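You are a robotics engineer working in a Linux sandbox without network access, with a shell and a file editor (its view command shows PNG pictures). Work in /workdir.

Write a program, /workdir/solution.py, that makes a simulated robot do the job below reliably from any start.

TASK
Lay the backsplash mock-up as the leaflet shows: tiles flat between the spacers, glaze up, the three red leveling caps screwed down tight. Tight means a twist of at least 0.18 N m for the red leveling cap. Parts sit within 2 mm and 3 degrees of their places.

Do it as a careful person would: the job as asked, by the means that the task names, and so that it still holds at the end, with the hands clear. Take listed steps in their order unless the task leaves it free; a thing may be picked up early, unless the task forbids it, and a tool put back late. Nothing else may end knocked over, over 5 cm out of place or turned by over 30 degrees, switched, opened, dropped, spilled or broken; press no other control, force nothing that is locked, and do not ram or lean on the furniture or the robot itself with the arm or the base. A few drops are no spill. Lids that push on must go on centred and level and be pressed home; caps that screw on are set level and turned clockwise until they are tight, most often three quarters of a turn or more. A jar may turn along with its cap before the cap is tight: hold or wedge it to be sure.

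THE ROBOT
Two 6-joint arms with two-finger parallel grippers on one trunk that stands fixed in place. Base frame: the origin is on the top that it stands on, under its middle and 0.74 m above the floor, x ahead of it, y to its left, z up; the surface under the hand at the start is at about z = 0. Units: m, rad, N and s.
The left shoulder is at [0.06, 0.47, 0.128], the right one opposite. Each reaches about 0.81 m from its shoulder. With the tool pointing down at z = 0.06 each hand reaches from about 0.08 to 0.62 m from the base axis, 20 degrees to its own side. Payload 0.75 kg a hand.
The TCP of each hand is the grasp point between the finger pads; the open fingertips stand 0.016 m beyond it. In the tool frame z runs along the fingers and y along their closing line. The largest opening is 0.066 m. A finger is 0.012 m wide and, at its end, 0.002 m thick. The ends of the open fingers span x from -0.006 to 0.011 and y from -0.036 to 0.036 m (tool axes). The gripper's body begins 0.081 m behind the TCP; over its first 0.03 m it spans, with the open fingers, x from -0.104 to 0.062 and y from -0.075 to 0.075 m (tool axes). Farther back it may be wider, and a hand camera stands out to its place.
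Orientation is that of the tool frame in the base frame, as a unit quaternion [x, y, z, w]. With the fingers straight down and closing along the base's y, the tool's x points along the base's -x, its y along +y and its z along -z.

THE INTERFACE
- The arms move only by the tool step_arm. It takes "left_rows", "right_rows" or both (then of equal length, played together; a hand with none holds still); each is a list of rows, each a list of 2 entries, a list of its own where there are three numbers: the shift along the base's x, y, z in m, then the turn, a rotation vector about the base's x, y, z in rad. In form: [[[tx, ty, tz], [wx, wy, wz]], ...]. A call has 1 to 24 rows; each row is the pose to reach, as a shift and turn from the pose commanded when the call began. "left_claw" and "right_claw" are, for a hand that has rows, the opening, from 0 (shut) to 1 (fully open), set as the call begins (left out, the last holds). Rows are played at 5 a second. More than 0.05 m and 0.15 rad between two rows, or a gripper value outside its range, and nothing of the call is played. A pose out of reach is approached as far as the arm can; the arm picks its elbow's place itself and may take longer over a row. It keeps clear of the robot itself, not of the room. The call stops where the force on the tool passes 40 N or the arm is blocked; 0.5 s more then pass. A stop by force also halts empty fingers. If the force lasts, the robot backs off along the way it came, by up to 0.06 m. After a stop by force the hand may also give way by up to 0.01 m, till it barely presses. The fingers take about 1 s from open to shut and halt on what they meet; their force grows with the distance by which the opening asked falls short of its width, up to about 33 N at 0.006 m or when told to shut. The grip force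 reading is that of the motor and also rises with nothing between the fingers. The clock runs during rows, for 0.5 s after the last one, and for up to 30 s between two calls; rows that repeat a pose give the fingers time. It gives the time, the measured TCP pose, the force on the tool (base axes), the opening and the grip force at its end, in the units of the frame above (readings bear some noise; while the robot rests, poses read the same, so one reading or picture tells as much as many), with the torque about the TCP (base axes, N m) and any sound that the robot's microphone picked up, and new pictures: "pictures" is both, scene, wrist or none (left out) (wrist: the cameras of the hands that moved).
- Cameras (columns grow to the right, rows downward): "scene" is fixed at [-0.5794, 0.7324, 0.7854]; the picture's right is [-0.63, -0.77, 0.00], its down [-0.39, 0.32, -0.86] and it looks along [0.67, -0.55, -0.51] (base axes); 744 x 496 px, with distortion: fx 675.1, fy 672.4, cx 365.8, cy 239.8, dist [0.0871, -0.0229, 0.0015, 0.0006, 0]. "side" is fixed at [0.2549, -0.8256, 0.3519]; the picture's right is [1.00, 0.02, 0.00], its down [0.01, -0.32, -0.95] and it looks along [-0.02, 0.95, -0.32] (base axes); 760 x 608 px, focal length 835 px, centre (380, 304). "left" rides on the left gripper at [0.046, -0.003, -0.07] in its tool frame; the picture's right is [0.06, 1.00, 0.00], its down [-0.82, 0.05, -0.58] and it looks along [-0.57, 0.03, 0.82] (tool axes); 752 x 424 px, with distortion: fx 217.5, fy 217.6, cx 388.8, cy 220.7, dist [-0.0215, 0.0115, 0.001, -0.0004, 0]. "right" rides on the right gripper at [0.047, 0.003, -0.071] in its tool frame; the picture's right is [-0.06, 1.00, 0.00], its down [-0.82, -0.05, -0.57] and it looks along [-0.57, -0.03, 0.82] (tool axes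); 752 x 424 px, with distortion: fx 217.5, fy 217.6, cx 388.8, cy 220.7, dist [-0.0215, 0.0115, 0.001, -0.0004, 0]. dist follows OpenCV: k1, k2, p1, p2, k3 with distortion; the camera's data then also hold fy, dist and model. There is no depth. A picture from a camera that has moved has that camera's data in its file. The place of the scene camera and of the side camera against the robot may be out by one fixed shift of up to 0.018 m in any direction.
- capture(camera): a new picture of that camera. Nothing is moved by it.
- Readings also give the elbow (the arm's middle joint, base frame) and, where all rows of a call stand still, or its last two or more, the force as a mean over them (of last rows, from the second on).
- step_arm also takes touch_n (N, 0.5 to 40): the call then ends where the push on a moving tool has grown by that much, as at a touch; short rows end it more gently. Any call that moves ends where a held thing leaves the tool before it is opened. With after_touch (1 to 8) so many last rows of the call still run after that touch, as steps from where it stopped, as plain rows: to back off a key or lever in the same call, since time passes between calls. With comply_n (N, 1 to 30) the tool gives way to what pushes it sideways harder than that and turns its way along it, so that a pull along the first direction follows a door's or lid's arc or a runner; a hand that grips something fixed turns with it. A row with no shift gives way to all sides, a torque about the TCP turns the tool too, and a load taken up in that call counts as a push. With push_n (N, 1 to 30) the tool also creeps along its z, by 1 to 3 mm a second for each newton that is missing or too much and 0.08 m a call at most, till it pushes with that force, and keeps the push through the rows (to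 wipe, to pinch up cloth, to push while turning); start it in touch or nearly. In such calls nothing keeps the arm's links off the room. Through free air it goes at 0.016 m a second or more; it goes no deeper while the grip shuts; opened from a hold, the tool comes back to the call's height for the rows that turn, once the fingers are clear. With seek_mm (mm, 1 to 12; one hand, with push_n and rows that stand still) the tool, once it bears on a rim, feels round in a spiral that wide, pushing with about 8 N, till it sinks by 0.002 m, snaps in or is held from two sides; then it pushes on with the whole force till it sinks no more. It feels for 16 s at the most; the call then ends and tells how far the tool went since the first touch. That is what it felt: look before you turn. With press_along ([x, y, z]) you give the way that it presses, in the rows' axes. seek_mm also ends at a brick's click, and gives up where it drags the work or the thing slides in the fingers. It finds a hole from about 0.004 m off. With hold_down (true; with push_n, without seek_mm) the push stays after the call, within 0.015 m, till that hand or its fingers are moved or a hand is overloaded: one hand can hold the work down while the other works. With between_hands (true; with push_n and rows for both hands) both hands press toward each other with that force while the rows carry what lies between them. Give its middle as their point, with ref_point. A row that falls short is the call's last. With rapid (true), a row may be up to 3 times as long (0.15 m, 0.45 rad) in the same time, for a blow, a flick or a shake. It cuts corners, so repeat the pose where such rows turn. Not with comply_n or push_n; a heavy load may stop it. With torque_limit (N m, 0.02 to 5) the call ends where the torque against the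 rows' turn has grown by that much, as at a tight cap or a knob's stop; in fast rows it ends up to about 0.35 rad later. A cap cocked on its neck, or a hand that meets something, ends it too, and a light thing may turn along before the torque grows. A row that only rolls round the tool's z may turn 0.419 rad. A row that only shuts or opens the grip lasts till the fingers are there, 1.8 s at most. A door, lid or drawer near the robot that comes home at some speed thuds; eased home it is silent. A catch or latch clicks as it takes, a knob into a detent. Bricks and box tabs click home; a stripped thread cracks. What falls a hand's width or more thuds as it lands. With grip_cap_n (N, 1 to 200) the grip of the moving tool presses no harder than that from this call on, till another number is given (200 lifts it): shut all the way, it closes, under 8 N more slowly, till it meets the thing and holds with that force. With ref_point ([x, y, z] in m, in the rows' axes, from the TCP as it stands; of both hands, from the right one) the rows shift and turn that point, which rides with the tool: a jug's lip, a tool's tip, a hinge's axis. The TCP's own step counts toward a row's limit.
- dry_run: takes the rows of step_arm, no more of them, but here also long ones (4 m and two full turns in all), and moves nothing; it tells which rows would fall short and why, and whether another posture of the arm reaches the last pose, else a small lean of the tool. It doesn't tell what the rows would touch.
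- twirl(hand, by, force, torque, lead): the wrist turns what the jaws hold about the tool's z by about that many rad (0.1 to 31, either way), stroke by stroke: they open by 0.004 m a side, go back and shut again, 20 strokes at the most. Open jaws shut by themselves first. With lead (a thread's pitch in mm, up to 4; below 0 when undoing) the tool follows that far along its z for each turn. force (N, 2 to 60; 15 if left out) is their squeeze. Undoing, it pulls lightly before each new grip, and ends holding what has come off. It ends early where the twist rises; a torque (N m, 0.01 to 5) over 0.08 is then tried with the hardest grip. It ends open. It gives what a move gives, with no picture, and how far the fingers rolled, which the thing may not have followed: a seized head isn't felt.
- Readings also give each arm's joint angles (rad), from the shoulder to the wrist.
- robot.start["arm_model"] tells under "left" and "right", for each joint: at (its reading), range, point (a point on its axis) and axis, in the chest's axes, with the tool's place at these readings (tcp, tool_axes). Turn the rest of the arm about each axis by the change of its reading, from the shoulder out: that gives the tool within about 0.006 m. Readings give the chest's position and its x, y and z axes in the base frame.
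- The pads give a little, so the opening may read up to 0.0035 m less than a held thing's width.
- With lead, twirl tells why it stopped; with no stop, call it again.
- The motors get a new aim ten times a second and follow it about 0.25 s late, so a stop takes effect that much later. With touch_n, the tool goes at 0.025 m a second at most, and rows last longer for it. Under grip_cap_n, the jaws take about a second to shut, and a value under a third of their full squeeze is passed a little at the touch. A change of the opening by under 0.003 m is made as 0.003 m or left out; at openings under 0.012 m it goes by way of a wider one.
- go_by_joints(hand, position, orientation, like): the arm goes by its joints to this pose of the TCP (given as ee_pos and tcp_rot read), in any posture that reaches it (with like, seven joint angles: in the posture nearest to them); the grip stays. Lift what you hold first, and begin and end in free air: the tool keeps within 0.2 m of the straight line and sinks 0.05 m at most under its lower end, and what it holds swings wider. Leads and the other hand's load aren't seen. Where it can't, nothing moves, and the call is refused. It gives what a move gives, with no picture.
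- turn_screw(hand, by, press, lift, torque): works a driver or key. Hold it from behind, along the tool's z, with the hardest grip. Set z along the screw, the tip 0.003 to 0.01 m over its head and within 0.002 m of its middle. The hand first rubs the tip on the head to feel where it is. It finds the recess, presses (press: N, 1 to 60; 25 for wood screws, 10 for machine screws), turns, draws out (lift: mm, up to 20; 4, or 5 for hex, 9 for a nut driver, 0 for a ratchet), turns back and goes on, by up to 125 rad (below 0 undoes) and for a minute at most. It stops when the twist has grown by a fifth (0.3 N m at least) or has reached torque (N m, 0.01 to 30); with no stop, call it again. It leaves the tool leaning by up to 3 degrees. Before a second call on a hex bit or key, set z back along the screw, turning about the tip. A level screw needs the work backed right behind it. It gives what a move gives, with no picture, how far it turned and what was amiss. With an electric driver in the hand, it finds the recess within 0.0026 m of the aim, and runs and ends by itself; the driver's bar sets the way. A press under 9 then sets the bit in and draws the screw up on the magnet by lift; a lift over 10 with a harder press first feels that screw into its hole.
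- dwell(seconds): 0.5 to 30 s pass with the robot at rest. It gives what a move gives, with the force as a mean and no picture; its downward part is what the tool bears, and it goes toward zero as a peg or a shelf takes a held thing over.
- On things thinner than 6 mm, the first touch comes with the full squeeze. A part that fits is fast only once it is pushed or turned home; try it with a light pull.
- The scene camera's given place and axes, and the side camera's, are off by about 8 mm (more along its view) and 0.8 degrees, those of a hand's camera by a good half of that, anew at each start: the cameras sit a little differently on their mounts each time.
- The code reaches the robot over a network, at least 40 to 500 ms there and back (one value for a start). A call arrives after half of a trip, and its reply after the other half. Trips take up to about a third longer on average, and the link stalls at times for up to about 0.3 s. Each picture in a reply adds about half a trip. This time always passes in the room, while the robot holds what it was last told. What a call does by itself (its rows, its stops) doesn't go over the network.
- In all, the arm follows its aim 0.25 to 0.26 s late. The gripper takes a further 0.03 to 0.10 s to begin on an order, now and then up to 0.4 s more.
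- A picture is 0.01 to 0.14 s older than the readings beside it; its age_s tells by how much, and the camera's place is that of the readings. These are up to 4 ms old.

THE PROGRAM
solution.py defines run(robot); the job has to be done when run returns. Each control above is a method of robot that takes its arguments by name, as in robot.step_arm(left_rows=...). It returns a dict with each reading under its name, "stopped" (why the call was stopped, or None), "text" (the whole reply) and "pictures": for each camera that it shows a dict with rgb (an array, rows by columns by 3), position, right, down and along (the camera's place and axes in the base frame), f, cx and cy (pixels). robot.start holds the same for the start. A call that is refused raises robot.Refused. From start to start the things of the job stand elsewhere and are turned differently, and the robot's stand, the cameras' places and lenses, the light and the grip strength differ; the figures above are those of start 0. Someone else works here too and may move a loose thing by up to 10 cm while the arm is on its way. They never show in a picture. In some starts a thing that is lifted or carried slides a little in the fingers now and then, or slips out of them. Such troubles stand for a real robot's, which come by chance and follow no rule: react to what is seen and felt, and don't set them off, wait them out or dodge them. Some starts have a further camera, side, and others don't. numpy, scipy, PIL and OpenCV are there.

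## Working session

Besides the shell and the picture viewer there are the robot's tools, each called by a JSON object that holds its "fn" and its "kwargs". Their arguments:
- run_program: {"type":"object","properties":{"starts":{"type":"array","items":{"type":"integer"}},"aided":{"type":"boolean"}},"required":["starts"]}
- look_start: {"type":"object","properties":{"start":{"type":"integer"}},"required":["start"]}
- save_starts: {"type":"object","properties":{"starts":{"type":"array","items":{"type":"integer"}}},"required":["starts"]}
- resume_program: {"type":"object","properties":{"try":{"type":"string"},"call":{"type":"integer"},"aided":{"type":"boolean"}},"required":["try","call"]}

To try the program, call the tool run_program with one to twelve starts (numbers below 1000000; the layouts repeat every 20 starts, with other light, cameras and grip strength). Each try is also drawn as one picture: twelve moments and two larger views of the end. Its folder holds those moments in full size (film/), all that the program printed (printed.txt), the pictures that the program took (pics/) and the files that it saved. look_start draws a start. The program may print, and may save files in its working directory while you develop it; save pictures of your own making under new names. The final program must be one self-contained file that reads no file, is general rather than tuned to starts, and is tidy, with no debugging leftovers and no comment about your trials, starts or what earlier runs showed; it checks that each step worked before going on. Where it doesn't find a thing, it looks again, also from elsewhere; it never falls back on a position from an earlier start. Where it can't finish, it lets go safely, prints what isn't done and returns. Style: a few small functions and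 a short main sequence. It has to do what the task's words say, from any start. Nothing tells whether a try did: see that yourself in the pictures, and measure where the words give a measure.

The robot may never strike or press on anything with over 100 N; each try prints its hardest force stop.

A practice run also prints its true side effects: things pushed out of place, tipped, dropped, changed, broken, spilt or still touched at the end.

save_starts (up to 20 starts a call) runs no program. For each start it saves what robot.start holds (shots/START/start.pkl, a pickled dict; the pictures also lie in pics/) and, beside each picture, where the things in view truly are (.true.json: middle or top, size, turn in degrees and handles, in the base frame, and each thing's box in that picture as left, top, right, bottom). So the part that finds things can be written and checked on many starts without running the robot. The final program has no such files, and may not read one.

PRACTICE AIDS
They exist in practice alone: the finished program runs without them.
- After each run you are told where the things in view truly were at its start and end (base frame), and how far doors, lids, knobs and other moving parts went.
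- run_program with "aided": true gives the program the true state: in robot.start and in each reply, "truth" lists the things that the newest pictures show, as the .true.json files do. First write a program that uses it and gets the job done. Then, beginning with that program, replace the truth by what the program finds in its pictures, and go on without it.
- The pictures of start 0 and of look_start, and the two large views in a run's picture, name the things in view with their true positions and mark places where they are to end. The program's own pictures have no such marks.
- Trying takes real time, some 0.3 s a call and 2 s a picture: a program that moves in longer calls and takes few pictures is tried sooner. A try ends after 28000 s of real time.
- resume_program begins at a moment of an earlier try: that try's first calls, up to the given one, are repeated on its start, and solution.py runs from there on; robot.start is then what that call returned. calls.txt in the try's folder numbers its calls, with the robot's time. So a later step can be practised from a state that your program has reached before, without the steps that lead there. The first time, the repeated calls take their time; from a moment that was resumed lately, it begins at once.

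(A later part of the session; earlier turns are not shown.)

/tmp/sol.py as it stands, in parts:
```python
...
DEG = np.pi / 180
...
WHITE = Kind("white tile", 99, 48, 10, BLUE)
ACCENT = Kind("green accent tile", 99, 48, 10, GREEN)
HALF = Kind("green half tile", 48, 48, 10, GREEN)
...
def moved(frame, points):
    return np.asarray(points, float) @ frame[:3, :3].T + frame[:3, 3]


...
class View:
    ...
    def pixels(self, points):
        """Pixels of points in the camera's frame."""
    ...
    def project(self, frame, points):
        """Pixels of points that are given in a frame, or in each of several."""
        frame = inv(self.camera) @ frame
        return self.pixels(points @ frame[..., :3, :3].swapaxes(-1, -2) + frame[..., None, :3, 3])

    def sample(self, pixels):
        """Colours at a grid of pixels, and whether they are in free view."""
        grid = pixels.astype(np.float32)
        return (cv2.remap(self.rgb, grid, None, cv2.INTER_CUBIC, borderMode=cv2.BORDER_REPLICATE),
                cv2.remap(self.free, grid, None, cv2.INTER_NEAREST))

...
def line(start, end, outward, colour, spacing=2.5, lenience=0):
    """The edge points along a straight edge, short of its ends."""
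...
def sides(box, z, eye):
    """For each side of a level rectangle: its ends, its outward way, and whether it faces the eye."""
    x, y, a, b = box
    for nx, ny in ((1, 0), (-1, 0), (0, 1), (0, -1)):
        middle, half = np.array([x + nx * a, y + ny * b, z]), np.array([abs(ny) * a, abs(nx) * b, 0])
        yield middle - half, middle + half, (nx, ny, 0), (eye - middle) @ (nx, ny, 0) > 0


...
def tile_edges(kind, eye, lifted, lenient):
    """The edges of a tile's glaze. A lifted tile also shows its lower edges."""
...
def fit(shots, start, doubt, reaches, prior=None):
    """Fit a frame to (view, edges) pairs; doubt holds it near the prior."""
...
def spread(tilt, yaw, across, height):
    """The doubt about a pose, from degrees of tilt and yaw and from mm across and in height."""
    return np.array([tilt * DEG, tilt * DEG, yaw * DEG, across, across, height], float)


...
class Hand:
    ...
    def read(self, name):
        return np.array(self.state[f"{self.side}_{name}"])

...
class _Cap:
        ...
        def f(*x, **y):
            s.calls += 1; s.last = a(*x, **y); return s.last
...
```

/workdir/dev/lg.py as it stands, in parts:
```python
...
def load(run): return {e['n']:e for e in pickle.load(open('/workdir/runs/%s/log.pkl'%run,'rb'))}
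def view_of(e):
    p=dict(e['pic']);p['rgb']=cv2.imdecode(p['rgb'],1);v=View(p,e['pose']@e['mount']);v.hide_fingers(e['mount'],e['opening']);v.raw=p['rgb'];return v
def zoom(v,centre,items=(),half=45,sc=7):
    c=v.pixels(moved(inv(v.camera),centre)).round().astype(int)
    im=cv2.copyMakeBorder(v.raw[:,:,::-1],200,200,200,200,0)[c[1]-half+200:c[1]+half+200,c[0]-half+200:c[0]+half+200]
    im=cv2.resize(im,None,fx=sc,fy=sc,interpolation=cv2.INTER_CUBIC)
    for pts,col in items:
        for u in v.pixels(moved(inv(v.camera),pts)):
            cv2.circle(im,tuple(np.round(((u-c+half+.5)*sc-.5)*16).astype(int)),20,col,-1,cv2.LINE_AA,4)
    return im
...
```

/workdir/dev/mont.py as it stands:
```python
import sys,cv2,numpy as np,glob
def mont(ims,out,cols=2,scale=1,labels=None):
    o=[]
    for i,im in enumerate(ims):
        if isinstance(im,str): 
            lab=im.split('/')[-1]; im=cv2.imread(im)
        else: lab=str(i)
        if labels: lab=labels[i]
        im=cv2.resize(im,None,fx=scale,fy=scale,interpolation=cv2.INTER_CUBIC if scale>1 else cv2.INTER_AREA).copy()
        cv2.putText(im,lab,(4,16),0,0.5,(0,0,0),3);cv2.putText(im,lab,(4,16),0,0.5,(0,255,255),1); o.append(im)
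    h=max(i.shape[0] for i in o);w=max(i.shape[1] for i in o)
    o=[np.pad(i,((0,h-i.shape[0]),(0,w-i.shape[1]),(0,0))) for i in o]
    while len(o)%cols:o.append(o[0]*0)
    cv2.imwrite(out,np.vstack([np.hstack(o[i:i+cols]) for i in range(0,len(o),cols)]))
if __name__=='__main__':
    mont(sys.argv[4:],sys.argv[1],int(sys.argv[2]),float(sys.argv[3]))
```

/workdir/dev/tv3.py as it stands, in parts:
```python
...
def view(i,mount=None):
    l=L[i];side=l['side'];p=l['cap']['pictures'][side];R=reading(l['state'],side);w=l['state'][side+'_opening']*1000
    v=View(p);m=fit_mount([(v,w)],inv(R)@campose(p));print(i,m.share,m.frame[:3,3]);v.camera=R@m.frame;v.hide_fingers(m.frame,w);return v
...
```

View /tmp/m.png

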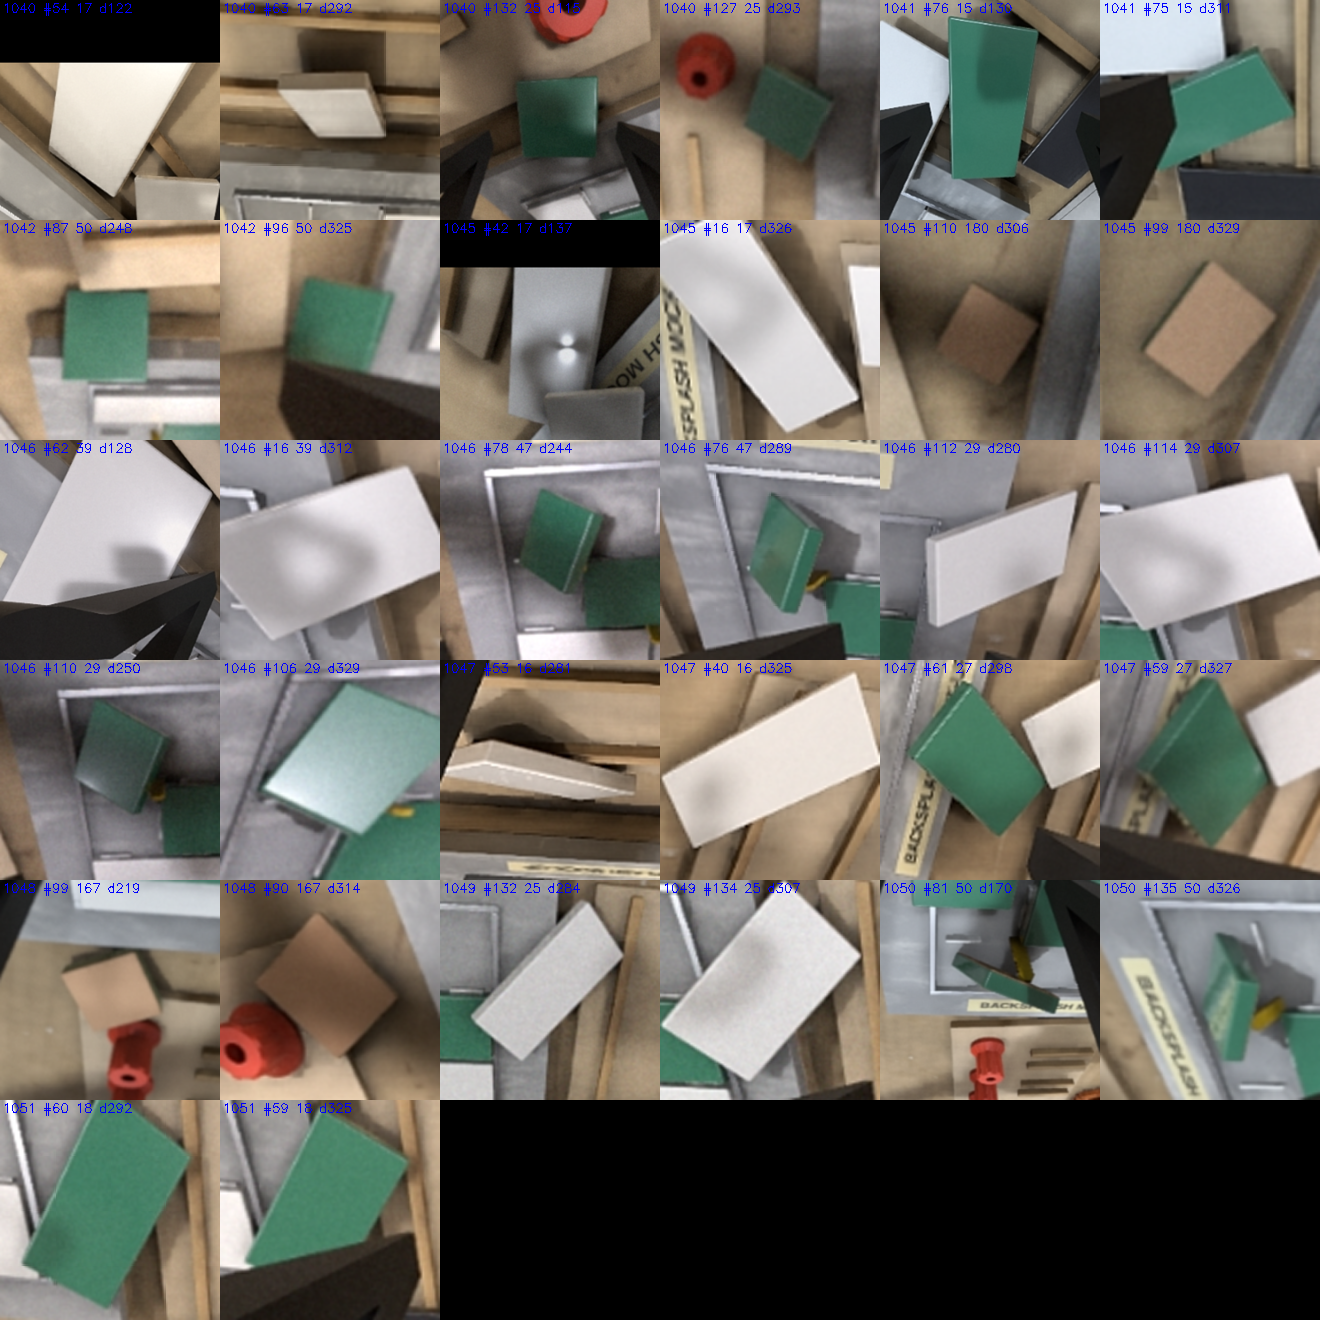

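```bash
cd /workdir && cat > dev/lean.py <<'E'
def leaning_guesses(view, kind, middle):
    """Rough poses of a tile that may lean any way about a point: random poses, bred for a clear outline."""
    rims = [(np.linspace(a, b, 8)[1:-1], np.array(out))
            for a, b, out, _ in sides((0, 0, kind.length / 2, kind.width / 2), 0, 0)]
    bands = np.array([[rim + 3 * out * way - (0, 0, low) for rim, out in rims]
                      for way, low in ((-1, 0), (1, 0), (1, kind.height))])
    random, sight = np.random.default_rng(0), (middle - view.eye(np.eye(4))) / norm(middle - view.eye(np.eye(4)))
    states = np.c_[np.zeros((12, 100, 2)), random.uniform(0, np.pi, (12, 100, 1)), np.zeros((12, 100, 4))]
    for scale in (1, 0.5, 0.35, 0.25, 0.18, 0.12, 0.09):
        states = np.repeat(states, 400 // states.shape[1], 1)
        states += scale * random.normal(0, (0.45, 0.45, 0.3, 9, 9, 0, 14), states.shape)
        flat_states = states.reshape(-1, 7)
        frames = np.tile(np.eye(4), (len(flat_states), 1, 1))
        turns = Rotation.from_rotvec(flat_states[:, :3] * (1, 1, 0)) * Rotation.from_rotvec(flat_states[:, :3] * (0, 0, 1))
        frames[:, :3, :3], frames[:, :3, 3] = turns.as_matrix(), middle + flat_states[:, 3:6] + flat_states[:, 6:] * sight
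        colours, free = view.sample(view.project(frames, bands.reshape(-1, 3)))
        tone = (colours @ kind.colour).reshape(12, -1, 3, 4, 6)
        seen = free.reshape(tone.shape).min(2)
        contrast = (np.clip(tone[:, :, 0] - tone[:, :, 1:].min(2), -20, 40) * seen).mean(-1)
        order = np.argsort(-contrast.min(-1) - 2 * contrast.mean(-1), 1)[:, :20]
        states = np.take_along_axis(states, order[..., None], 1)
    return frames.reshape(12, -1, 4, 4)[np.arange(12), order[:, 0]]


def fit_leaning(view, kind, middle):
    fits = []
    for guess in leaning_guesses(view, kind, middle):
        for reaches in ((5, 4, 3), (3, 2, 1.5)):
            result = fit([(view, tile_edges(kind, view.eye(guess), True, False))], guess, spread(10, 6, 6, 15), reaches)
            guess = result.frame
        fits.append(result)
    return fits
E
cat > dev/lean_t.py <<'E'
exec(open('/workdir/dev/lg.py').read()); exec(open('/workdir/dev/lean.py').read())
import time
from multiprocessing import Pool
cv2.setNumThreads(1)
D=pickle.load(open('/workdir/dev/tilted.pkl','rb'))
def kind_of(x): return WHITE if 'white' in x['name'] else ACCENT if 'accent' in x['name'] else HALF
def vis(e,x):
    v=view_of(e); c=np.array(x['centre'])*1000; p=moved(inv(v.camera),c)
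    u=v.pixels(p); return p[2]>0 and 40<u[0]<710 and 30<u[1]<400 and v.free[int(u[1])-12:int(u[1])+12,int(u[0])-12:int(u[0])+12].min()>0 and abs(c[:2]-v.camera[:2,3]).max()<190
def one(i):
    r,e,x=D[i]; v=view_of(e); k=kind_of(x); c=np.array(x['centre'])*1000; t=time.time()
    eye=v.camera[:3,3]; mid=eye+(c-eye)*(30-eye[2])/(c[2]-eye[2])+np.random.default_rng(i).normal(0,4,3)*(1,1,0)
    fits=fit_leaning(v,k,mid); b=max(fits,key=lambda f:f.share*f.hits**.3)
    tilt=np.degrees(np.arccos(b.frame[2,2])); d=moved(b.frame,(0,0,-5))-c
    return (r[-4:],e['n'],k.name[-11:-5],x['tilt'],round(tilt),d.round().astype(int).tolist(),round(b.share,2),int(b.hits),int(norm(c-eye)),round(time.time()-t,1))
I=[i for i,(r,e,x) in enumerate(D) if 12<=x['tilt']<90 and vis(e,x)]
with Pool(4) as p: R=p.map(one,I)
ok=[abs(r[3]-r[4])<6 and norm(r[5])<15 for r in R]
print(len(R),sum(ok),np.mean([r[-1] for r in R]))
print('good shares',np.percentile([r[6] for r,o in zip(R,ok) if o],(0,10,25,50,75)))
for r,o in zip(R,ok):
    if not o: print(r)
E
nproc; python dev/lean_t.py
```

```text
2
99 65 0.9101010101010102
good shares [0.6 0.9 0.9 1.0 1.0]
('1040', 51, 'white', 17, 77, [-25, 6, -11], np.float64(0.43), 123, 333, 1.0)
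('1040', 53, 'white', 17, 95, [12, -11, 19], np.float64(0.41), 90, 163, 1.0)
('1040', 54, 'white', 17, 87, [29, -10, -3], np.float64(0.73), 163, 122, 1.0)
('1040', 129, 'n half', 25, 36, [3, 6, -4], np.float64(0.99), 153, 316, 0.7)
('1041', 75, 'accent', 15, 78, [-26, 2, -12], np.float64(0.84), 169, 311, 0.9)
('1042', 82, 'n half', 50, 68, [15, 15, 2], np.float64(0.47), 86, 341, 1.0)
('1042', 112, 'n half', 50, 56, [-13, 8, -11], np.float64(0.55), 86, 323, 1.0)
('1045', 17, 'white', 17, 50, [-14, 6, -19], np.float64(0.34), 97, 230, 0.8)
('1045', 18, 'white', 17, 40, [-15, 18, -5], np.float64(0.72), 161, 199, 1.0)
('1045', 41, 'white', 17, 86, [-6, -21, -16], np.float64(0.65), 144, 182, 1.1)
('1045', 42, 'white', 17, 81, [-4, 2, -13], np.float64(0.37), 83, 137, 1.0)
('1045', 104, 'white', 17, 24, [3, -7, -4], np.float64(0.95), 245, 315, 1.0)
('1046', 13, 'white', 39, 37, [0, 18, -19], np.float64(0.82), 235, 315, 0.9)
('1046', 17, 'white', 39, 68, [22, -10, -29], np.float64(0.72), 161, 233, 1.0)
('1046', 61, 'white', 39, 102, [-9, 35, 11], np.float64(0.38), 85, 153, 1.0)
('1046', 62, 'white', 39, 103, [-12, 36, 9], np.float64(0.61), 128, 128, 1.1)
('1046', 76, 'n half', 47, 87, [12, 21, 3], np.float64(0.71), 109, 289, 1.0)
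('1046', 77, 'n half', 47, 71, [-11, -13, -27], np.float64(0.51), 78, 266, 1.0)
('1046', 88, 'n half', 47, 69, [-10, -15, -31], np.float64(0.57), 88, 269, 1.0)
('1046', 107, 'n half', 29, 74, [22, 15, -35], np.float64(0.61), 94, 298, 1.0)
('1046', 146, 'n half', 29, 77, [22, 9, -23], np.float64(0.8), 124, 302, 1.0)
('1047', 40, 'white', 16, 23, [0, -3, -4], np.float64(0.96), 247, 325, 1.0)
('1047', 59, 'accent', 27, 26, [6, 10, -19], np.float64(0.63), 166, 327, 1.0)
('1048', 41, 'white', 14, 70, [-24, -27, 5], np.float64(0.6), 133, 303, 1.1)
('1048', 42, 'white', 14, 83, [-23, 2, 0], np.float64(0.41), 106, 335, 1.0)
('1049', 114, 'white', 14, 14, [8, -2, -22], np.float64(0.82), 237, 313, 1.0)
('1049', 117, 'white', 14, 50, [34, -1, -37], np.float64(0.54), 119, 132, 1.0)
('1050', 70, 'n half', 50, 41, [6, 12, 0], np.float64(0.63), 116, 279, 0.5)
('1050', 71, 'n half', 50, 18, [0, 10, -7], np.float64(0.73), 111, 285, 0.4)
('1050', 81, 'n half', 50, 48, [25, -42, -55], np.float64(0.54), 100, 170, 0.9)
('1050', 96, 'n half', 50, 56, [26, 1, -22], np.float64(0.62), 96, 322, 0.6)
('1050', 103, 'n half', 50, 17, [0, 9, -5], np.float64(0.8), 120, 289, 0.5)
('1050', 115, 'n half', 50, 84, [21, 10, -48], np.float64(0.79), 146, 280, 0.4)
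('1050', 135, 'n half', 50, 59, [27, -2, -26], np.float64(0.69), 107, 326, 0.4)
```

```bash
cd /workdir && cat > dev/lean.py <<'E'
def outline_scores(view, kind, frames):
    """How well a tile at each of these poses stands out on all four sides of its silhouette."""
    eyes, contrast = inv(frames) @ view.camera[:, 3], []
    for start, end, outward, _ in sides((0, 0, kind.length / 2, kind.width / 2), 0, 0):
        bands = np.linspace(start, end, 7)[1:-1] + np.outer((-2.5, 2.5), outward)[:, None]
        depth = kind.height * ((eyes[:, :3] - start) @ outward > 0)
        colours, free = view.sample(view.project(frames, bands.reshape(-1, 3) - np.outer(depth, (0, 0, 1))[:, None]))
        tone = colours @ kind.colour
        contrast.append((np.clip(tone[:, :5] - tone[:, 5:], -20, 40) * free[:, 5:]).mean(1))
    return (np.min(contrast, 0) + 2 * np.mean(contrast, 0)) * (frames[:, 2, 2] > np.cos(58 * DEG))


def fit_leaning(view, kind, middle):
    """A tile's pose about a point where it may lean any way: random poses are bred for a clear outline, then fitted."""
    random, sight = np.random.default_rng(0), middle - view.camera[:3, 3]
    poses, fits = random.uniform(0, np.pi, (BROODS, 1, 1)) * np.eye(7)[2], []
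    for scale in SCALES:
        poses = np.repeat(poses, POP // poses.shape[1], 1)
        poses += scale * random.normal(0, (0.45, 0.45, 0.3, 9, 9, 0, 14), poses.shape)
        each, frames = poses.reshape(-1, 7), np.tile(np.eye(4), (poses.size // 7, 1, 1))
        frames[:, :3, :3] = Rotation.from_euler("zyx", each[:, 2::-1]).as_matrix()
        frames[:, :3, 3] = middle + each[:, 3:6] + each[:, 6:] * sight / norm(sight)
        scores = outline_scores(view, kind, frames).reshape(BROODS, POP)
        poses = np.take_along_axis(poses, np.argsort(-scores)[:, :POP // 20, None], 1)
    for brood in np.argsort(-scores.max(1))[:TOP]:
        frame = frames[brood * POP + scores[brood].argmax()]
        for reaches in ((5, 4, 3), (3, 2, 1.5)):
            result = fit([(view, tile_edges(kind, view.eye(frame), True, False))], frame, spread(6, 4, 4, 10), reaches)
            frame = result.frame
        fits.append(result)
    return fits
BROODS, POP, TOP, SCALES = 12, 400, 6, (1, 0.6, 0.4, 0.28, 0.2, 0.14, 0.1)
E
sed -i 's/Pool(4)/Pool(2)/; s/round(b.share,2)/round(float(b.share),2)/' dev/lean_t.py; python dev/lean_t.py
```

```text
99 75 0.29999999999999993
good shares [0.6 0.8 0.9 1.0 1.0]
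('1040', 51, 'white', 17, 20, [1, 15, -10], 0.85, 243, 333, 0.3)
('1041', 47, 'white', 14, 23, [2, -5, -3], 0.92, 195, 304, 0.3)
('1041', 57, 'white', 14, 21, [1, -3, -4], 0.88, 227, 312, 0.3)
('1041', 75, 'accent', 15, 13, [20, -11, -42], 0.82, 180, 311, 0.3)
('1042', 82, 'n half', 50, 49, [9, -4, -15], 0.69, 128, 341, 0.3)
('1042', 112, 'n half', 50, 48, [1, 10, -18], 0.67, 123, 323, 0.3)
('1045', 42, 'white', 17, 27, [-21, -2, -22], 0.49, 98, 137, 0.3)
('1045', 104, 'white', 17, 24, [3, -7, -4], 0.96, 246, 315, 0.3)
('1046', 13, 'white', 39, 37, [0, 16, -17], 0.82, 237, 315, 0.3)
('1046', 76, 'n half', 47, 45, [8, -4, -23], 0.76, 141, 289, 0.3)
('1046', 77, 'n half', 47, 34, [-5, 6, -2], 0.68, 95, 266, 0.3)
('1046', 112, 'n half', 29, 26, [7, -3, -16], 0.75, 138, 291, 0.3)
('1047', 40, 'white', 16, 23, [0, -3, -4], 0.97, 249, 325, 0.3)
('1047', 59, 'accent', 27, 24, [7, 11, -23], 0.63, 169, 327, 0.3)
('1048', 41, 'white', 14, 30, [30, -23, -2], 0.56, 143, 303, 0.3)
('1048', 45, 'white', 14, 42, [1, 8, -5], 0.59, 112, 117, 0.3)
('1049', 114, 'white', 14, 14, [8, -2, -22], 0.82, 235, 313, 0.3)
('1050', 70, 'n half', 50, 48, [8, 5, -19], 0.67, 125, 279, 0.3)
('1050', 71, 'n half', 50, 18, [0, 10, -6], 0.75, 113, 285, 0.3)
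('1050', 81, 'n half', 50, 50, [20, -55, -26], 0.43, 66, 170, 0.3)
('1050', 96, 'n half', 50, 47, [15, -17, -11], 0.5, 62, 322, 0.3)
('1050', 103, 'n half', 50, 15, [2, 14, -16], 0.75, 138, 289, 0.3)
('1050', 115, 'n half', 50, 47, [9, 3, -24], 0.7, 129, 280, 0.3)
('1050', 135, 'n half', 50, 49, [9, -3, -19], 0.68, 125, 326, 0.3)
```

```bash
cd /workdir && cat > dev/lean_v.py <<'E'
exec(open('/workdir/dev/lg.py').read()); exec(open('/workdir/dev/lean.py').read())
D=pickle.load(open('/workdir/dev/tilted.pkl','rb'))
def kind_of(x): return WHITE if 'white' in x['name'] else ACCENT if 'accent' in x['name'] else HALF
ims=[]
for a in sys.argv[1:]:
    run,n,nm=a.split(':')
    i=[i for i,(r,e,x) in enumerate(D) if r.endswith(run) and e['n']==int(n) and nm in x['name']][0]
    r,e,x=D[i]; v=view_of(e); k=kind_of(x); c=np.array(x['centre'])*1000
    eye=v.camera[:3,3]; mid=eye+(c-eye)*(30-eye[2])/(c[2]-eye[2])+np.random.default_rng(i).normal(0,4,3)*(1,1,0)
    fits=fit_leaning(v,k,mid); b=max(fits,key=lambda f:f.share*f.hits**.3)
    print(a,x['tilt'],[(round(float(f.share),2),int(f.hits),int(f.contrast),int(np.degrees(np.arccos(f.frame[2,2]))),int(moved(f.frame,(0,0,-5))[2]-c[2])) for f in fits])
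    h=int(13000/norm(c-eye)*(1.1 if k is not HALF else .8))
    im=zoom(v,c,[(moved(b.frame,tile_edges(k,v.eye(b.frame),True,False)[::2,:3]),(0,0,255))],half=h,sc=5)
    ims.append(cv2.resize(im,(330,330),interpolation=cv2.INTER_AREA))
while len(ims)%4: ims.append(0*ims[0])
cv2.imwrite('/tmp/m.png',np.vstack([np.hstack(ims[i:i+4]) for i in range(0,len(ims),4)]))
E
python dev/lean_v.py 1040:51:white 1041:75:accent 1042:112:half 1046:13:white 1046:76:half 1046:77:half 1047:59:accent 1049:114:white 1050:70:half 1050:71:half 1050:115:half 1047:40:white
```

```text
1040:51:white 17 [(0.84, 242, 36, 20, -10), (0.85, 218, 38, 27, -10), (0.83, 212, 37, 29, -10), (0.81, 180, 33, 14, -5), (0.85, 217, 38, 27, -10), (0.85, 243, 36, 20, -10)]
1041:75:accent 15 [(0.8, 174, 14, 9, -39), (0.82, 180, 14, 12, -42), (0.8, 175, 13, 9, -40), (0.65, 121, 10, 19, -35), (0.73, 165, 11, 11, -40), (0.71, 138, 13, 26, -31)]
1042:112:half 50 [(0.67, 123, 6, 47, -18), (0.66, 122, 6, 47, -17), (0.67, 122, 6, 47, -19), (0.66, 121, 5, 48, -16), (0.66, 121, 6, 48, -16), (0.66, 121, 5, 48, -16)]
1046:13:white 39 [(0.42, 93, 3, 65, -11), (0.35, 100, 1, 48, -30), (0.82, 237, 19, 36, -17), (0.39, 87, 3, 52, -19), (0.33, 95, 2, 49, -15), (0.32, 72, 2, 49, -5)]
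1046:76:half 47 [(0.75, 139, 9, 44, -23), (0.76, 141, 8, 43, -28), (0.76, 141, 8, 43, -28), (0.73, 136, 9, 45, -16), (0.76, 141, 9, 44, -22), (0.75, 138, 8, 43, -31)]
1046:77:half 47 [(0.68, 95, 7, 32, -1), (0.68, 94, 6, 34, -1), (0.68, 95, 7, 33, -1), (0.67, 93, 6, 34, -1), (0.67, 94, 6, 34, -1), (0.68, 94, 7, 33, -1)]
1047:59:accent 27 [(0.63, 168, 7, 25, -20), (0.63, 169, 7, 24, -22), (0.63, 168, 7, 25, -20), (0.62, 166, 7, 22, -24), (0.57, 147, 6, 25, -11), (0.63, 167, 7, 25, -19)]
1049:114:white 14 [(0.81, 234, 27, 13, -21), (0.82, 235, 27, 13, -21), (0.82, 235, 27, 13, -21), (0.82, 235, 27, 13, -21), (0.82, 235, 27, 13, -21), (0.82, 235, 27, 14, -21)]
1050:70:half 50 [(0.64, 119, 7, 47, -22), (0.65, 121, 7, 46, -26), (0.67, 125, 8, 48, -18), (0.64, 118, 7, 47, -20), (0.65, 120, 7, 46, -25), (0.65, 120, 7, 47, -24)]
1050:71:half 50 [(0.73, 110, 8, 17, -6), (0.75, 110, 10, 51, 0), (0.73, 111, 8, 17, -6), (0.57, 88, 5, 14, -9), (0.75, 113, 9, 17, -6), (0.58, 90, 5, 14, -9)]
1050:115:half 50 [(0.68, 125, 8, 47, -22), (0.69, 128, 8, 46, -23), (0.67, 124, 7, 46, -25), (0.7, 129, 8, 46, -23), (0.67, 124, 7, 46, -25), (0.66, 123, 7, 46, -24)]
1047:40:white 16 [(0.96, 248, 52, 24, -3), (0.96, 248, 52, 23, -3), (1.0, 192, 56, 17, -1), (0.93, 239, 48, 30, -4), (0.96, 248, 52, 23, -3), (0.97, 249, 53, 23, -3)]
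```

View /tmp/m.png

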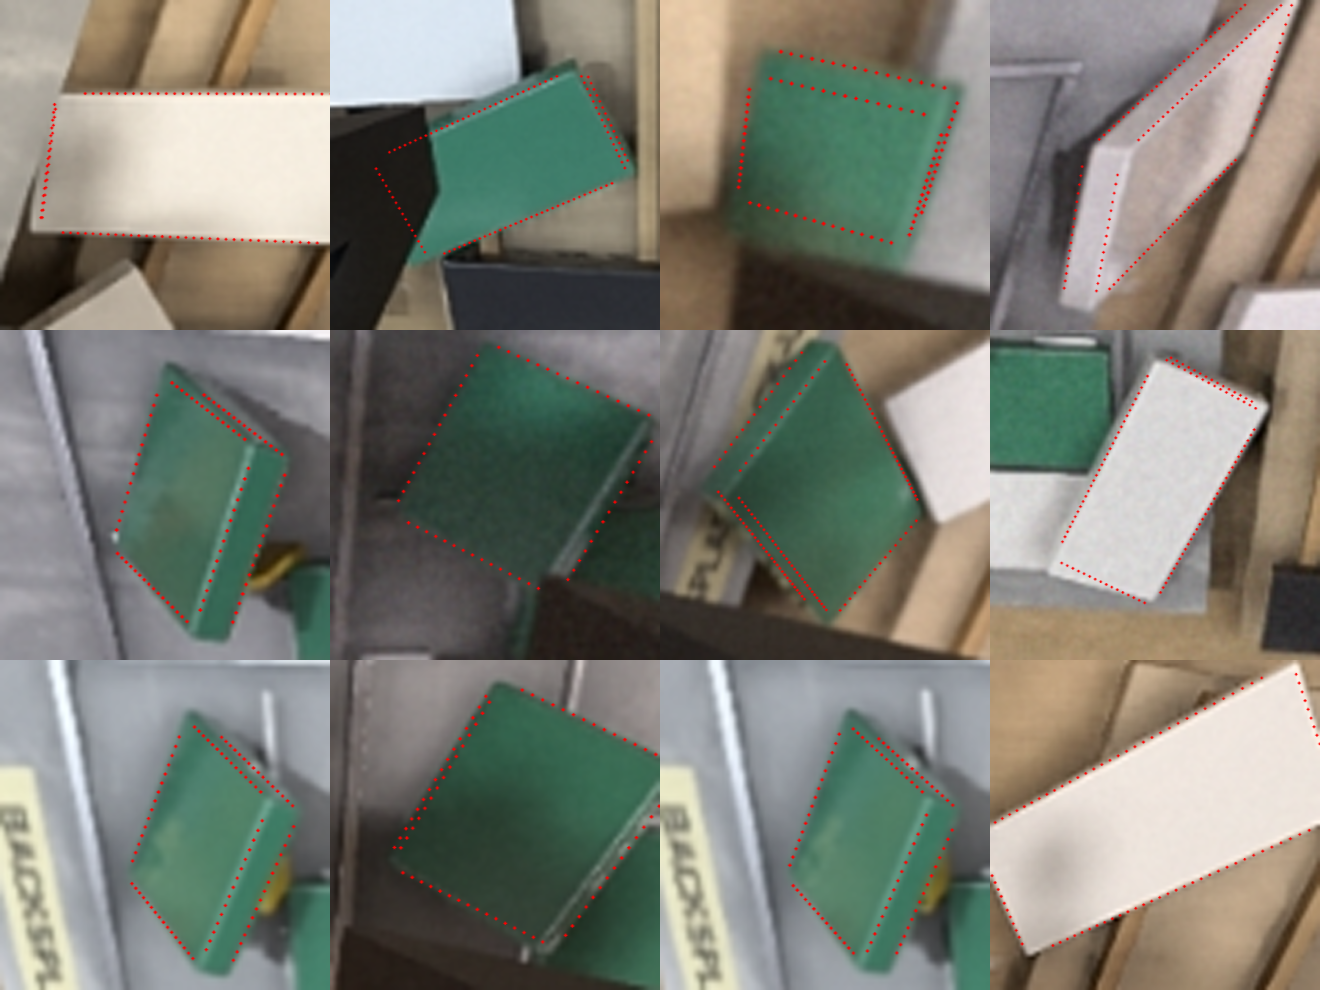

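```bash
cd /workdir && python - <<'E'
s=open('dev/lean.py').read()
s=s.replace("tile_edges(kind, view.eye(frame), True, False)","silhouette(kind, view.eye(frame))")
s='''def silhouette(kind, eye):
    """A tile's outline: the lower edges of the sides that face the eye, and the upper ones of the others."""
    return np.vstack([line(start - (0, 0, 9.4 * facing), end - (0, 0, 9.4 * facing), outward, kind.colour, 1.5)
                      for start, end, outward, facing in sides((0, 0, kind.length / 2, kind.width / 2), -0.3, eye)])


'''+s
open('dev/lean.py','w').write(s)
E
sed -i 's/tile_edges(k,v.eye(b.frame),True,False)/silhouette(k,v.eye(b.frame))/' dev/lean_v.py; sed -i 's/f.share\*f.hits\*\*.3/f.hits/' dev/lean_t.py dev/lean_v.py; python dev/lean_t.py
```

```text
99 68 0.2696969696969697
good shares [0.5 0.9 1.0 1.0 1.0]
('1040', 51, 'white', 17, 17, [3, 16, -13], 0.9, 177, 333, 0.2)
('1040', 126, 'n half', 25, 28, [11, 2, -20], 0.61, 78, 300, 0.3)
('1040', 177, 'white', 13, 13, [4, 16, -17], 1.0, 196, 296, 0.3)
('1041', 57, 'white', 14, 21, [2, -2, -2], 0.94, 185, 312, 0.3)
('1041', 75, 'accent', 15, 21, [16, -5, -39], 0.83, 142, 311, 0.3)
('1042', 82, 'n half', 50, 46, [27, -10, -36], 0.84, 108, 341, 0.3)
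('1042', 112, 'n half', 50, 46, [1, 10, -17], 0.72, 92, 323, 0.3)
('1045', 13, 'white', 17, 20, [7, 21, -28], 1.0, 196, 334, 0.2)
('1045', 15, 'white', 17, 18, [5, 3, -20], 1.0, 196, 299, 0.3)
('1045', 16, 'white', 17, 8, [2, -6, -2], 0.98, 193, 326, 0.3)
('1045', 17, 'white', 17, 10, [0, -7, 1], 0.89, 175, 230, 0.2)
('1045', 41, 'white', 17, 6, [-1, -1, -9], 0.77, 97, 182, 0.3)
('1045', 42, 'white', 17, 27, [-20, -3, -21], 0.56, 102, 137, 0.3)
('1045', 104, 'white', 17, 9, [3, -7, -3], 1.0, 196, 315, 0.3)
('1046', 15, 'white', 39, 37, [12, 16, -27], 1.0, 195, 283, 0.3)
('1046', 76, 'n half', 47, 45, [9, -5, -23], 0.95, 122, 289, 0.3)
('1046', 77, 'n half', 47, 38, [-5, 7, -2], 0.6, 71, 266, 0.3)
('1046', 111, 'n half', 29, 35, [-4, 6, -5], 0.73, 93, 266, 0.2)
('1046', 112, 'white', 29, 26, [8, 12, -18], 1.0, 196, 280, 0.3)
('1046', 112, 'n half', 29, 24, [9, -4, -19], 0.97, 123, 291, 0.3)
('1047', 59, 'accent', 27, 26, [6, 11, -21], 0.94, 173, 327, 0.3)
('1048', 41, 'white', 14, 40, [29, -2, 13], 0.61, 104, 303, 0.3)
('1048', 42, 'white', 14, 20, [14, 26, -38], 1.0, 127, 335, 0.3)
('1048', 45, 'white', 14, 40, [1, 5, -7], 0.68, 132, 117, 0.3)
('1050', 70, 'n half', 50, 47, [11, 3, -25], 0.98, 124, 279, 0.2)
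('1050', 71, 'n half', 50, 63, [-1, 8, -6], 0.72, 89, 285, 0.2)
('1050', 81, 'n half', 50, 56, [5, -33, -10], 0.5, 63, 170, 0.2)
('1050', 96, 'n half', 50, 23, [9, -7, 4], 0.33, 42, 322, 0.2)
('1050', 103, 'n half', 50, 62, [-1, 7, -6], 0.74, 93, 289, 0.2)
('1050', 115, 'n half', 50, 47, [11, 2, -26], 0.95, 121, 280, 0.2)
('1050', 135, 'n half', 50, 49, [11, -5, -21], 0.68, 86, 326, 0.2)
```

```bash
cd /workdir && python dev/lean_v.py 1045:13:white 1046:15:white 1040:177:white 1050:70:half 1046:112:half 1048:42:white 1047:59:accent 1045:41:white
```

```text
1045:13:white 17 [(1.0, 196, 29, 19, -27), (1.0, 196, 29, 19, -28), (1.0, 196, 29, 19, -28), (0.99, 193, 31, 16, -12), (0.99, 194, 31, 16, -10), (0.99, 194, 31, 16, -10)]
1046:15:white 39 [(0.99, 195, 46, 36, -26), (0.59, 115, 17, 35, -24), (0.58, 113, 17, 35, -25), (0.51, 100, 7, 26, -16), (0.51, 100, 8, 27, -16), (1.0, 195, 46, 36, -27)]
1040:177:white 13 [(1.0, 196, 53, 13, -17), (1.0, 196, 53, 13, -17), (1.0, 196, 54, 13, -17), (1.0, 196, 53, 13, -17), (1.0, 196, 53, 13, -17), (1.0, 196, 54, 13, -17)]
1050:70:half 50 [(0.97, 123, 11, 47, -25), (0.95, 121, 11, 46, -27), (0.98, 124, 12, 47, -25), (0.97, 123, 11, 47, -25), (0.96, 122, 11, 47, -26), (0.96, 122, 11, 47, -26)]
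1046:112:half 29 [(0.97, 123, 13, 24, -18), (0.97, 123, 13, 24, -18), (0.97, 123, 13, 24, -18), (0.97, 123, 13, 24, -18), (0.97, 123, 13, 24, -18), (0.97, 123, 13, 24, -18)]
1048:42:white 14 [(0.49, 95, 7, 50, 8), (0.49, 95, 7, 50, 8), (0.49, 95, 7, 50, 8), (1.0, 127, 37, 20, -38), (1.0, 127, 36, 28, -38), (1.0, 123, 37, 16, -15)]
1047:59:accent 27 [(0.94, 173, 10, 25, -20), (0.93, 170, 10, 25, -21), (0.94, 172, 10, 25, -20), (0.94, 172, 10, 25, -22), (0.94, 172, 10, 26, -19), (0.93, 171, 10, 25, -20)]
1045:41:white 8 [(0.85, 167, 18, 7, -1), (0.86, 168, 19, 7, -1), (0.85, 167, 18, 7, -1), (0.85, 167, 18, 7, -1), (0.85, 167, 18, 7, -1), (0.29, 53, 1, 39, 30)]
```

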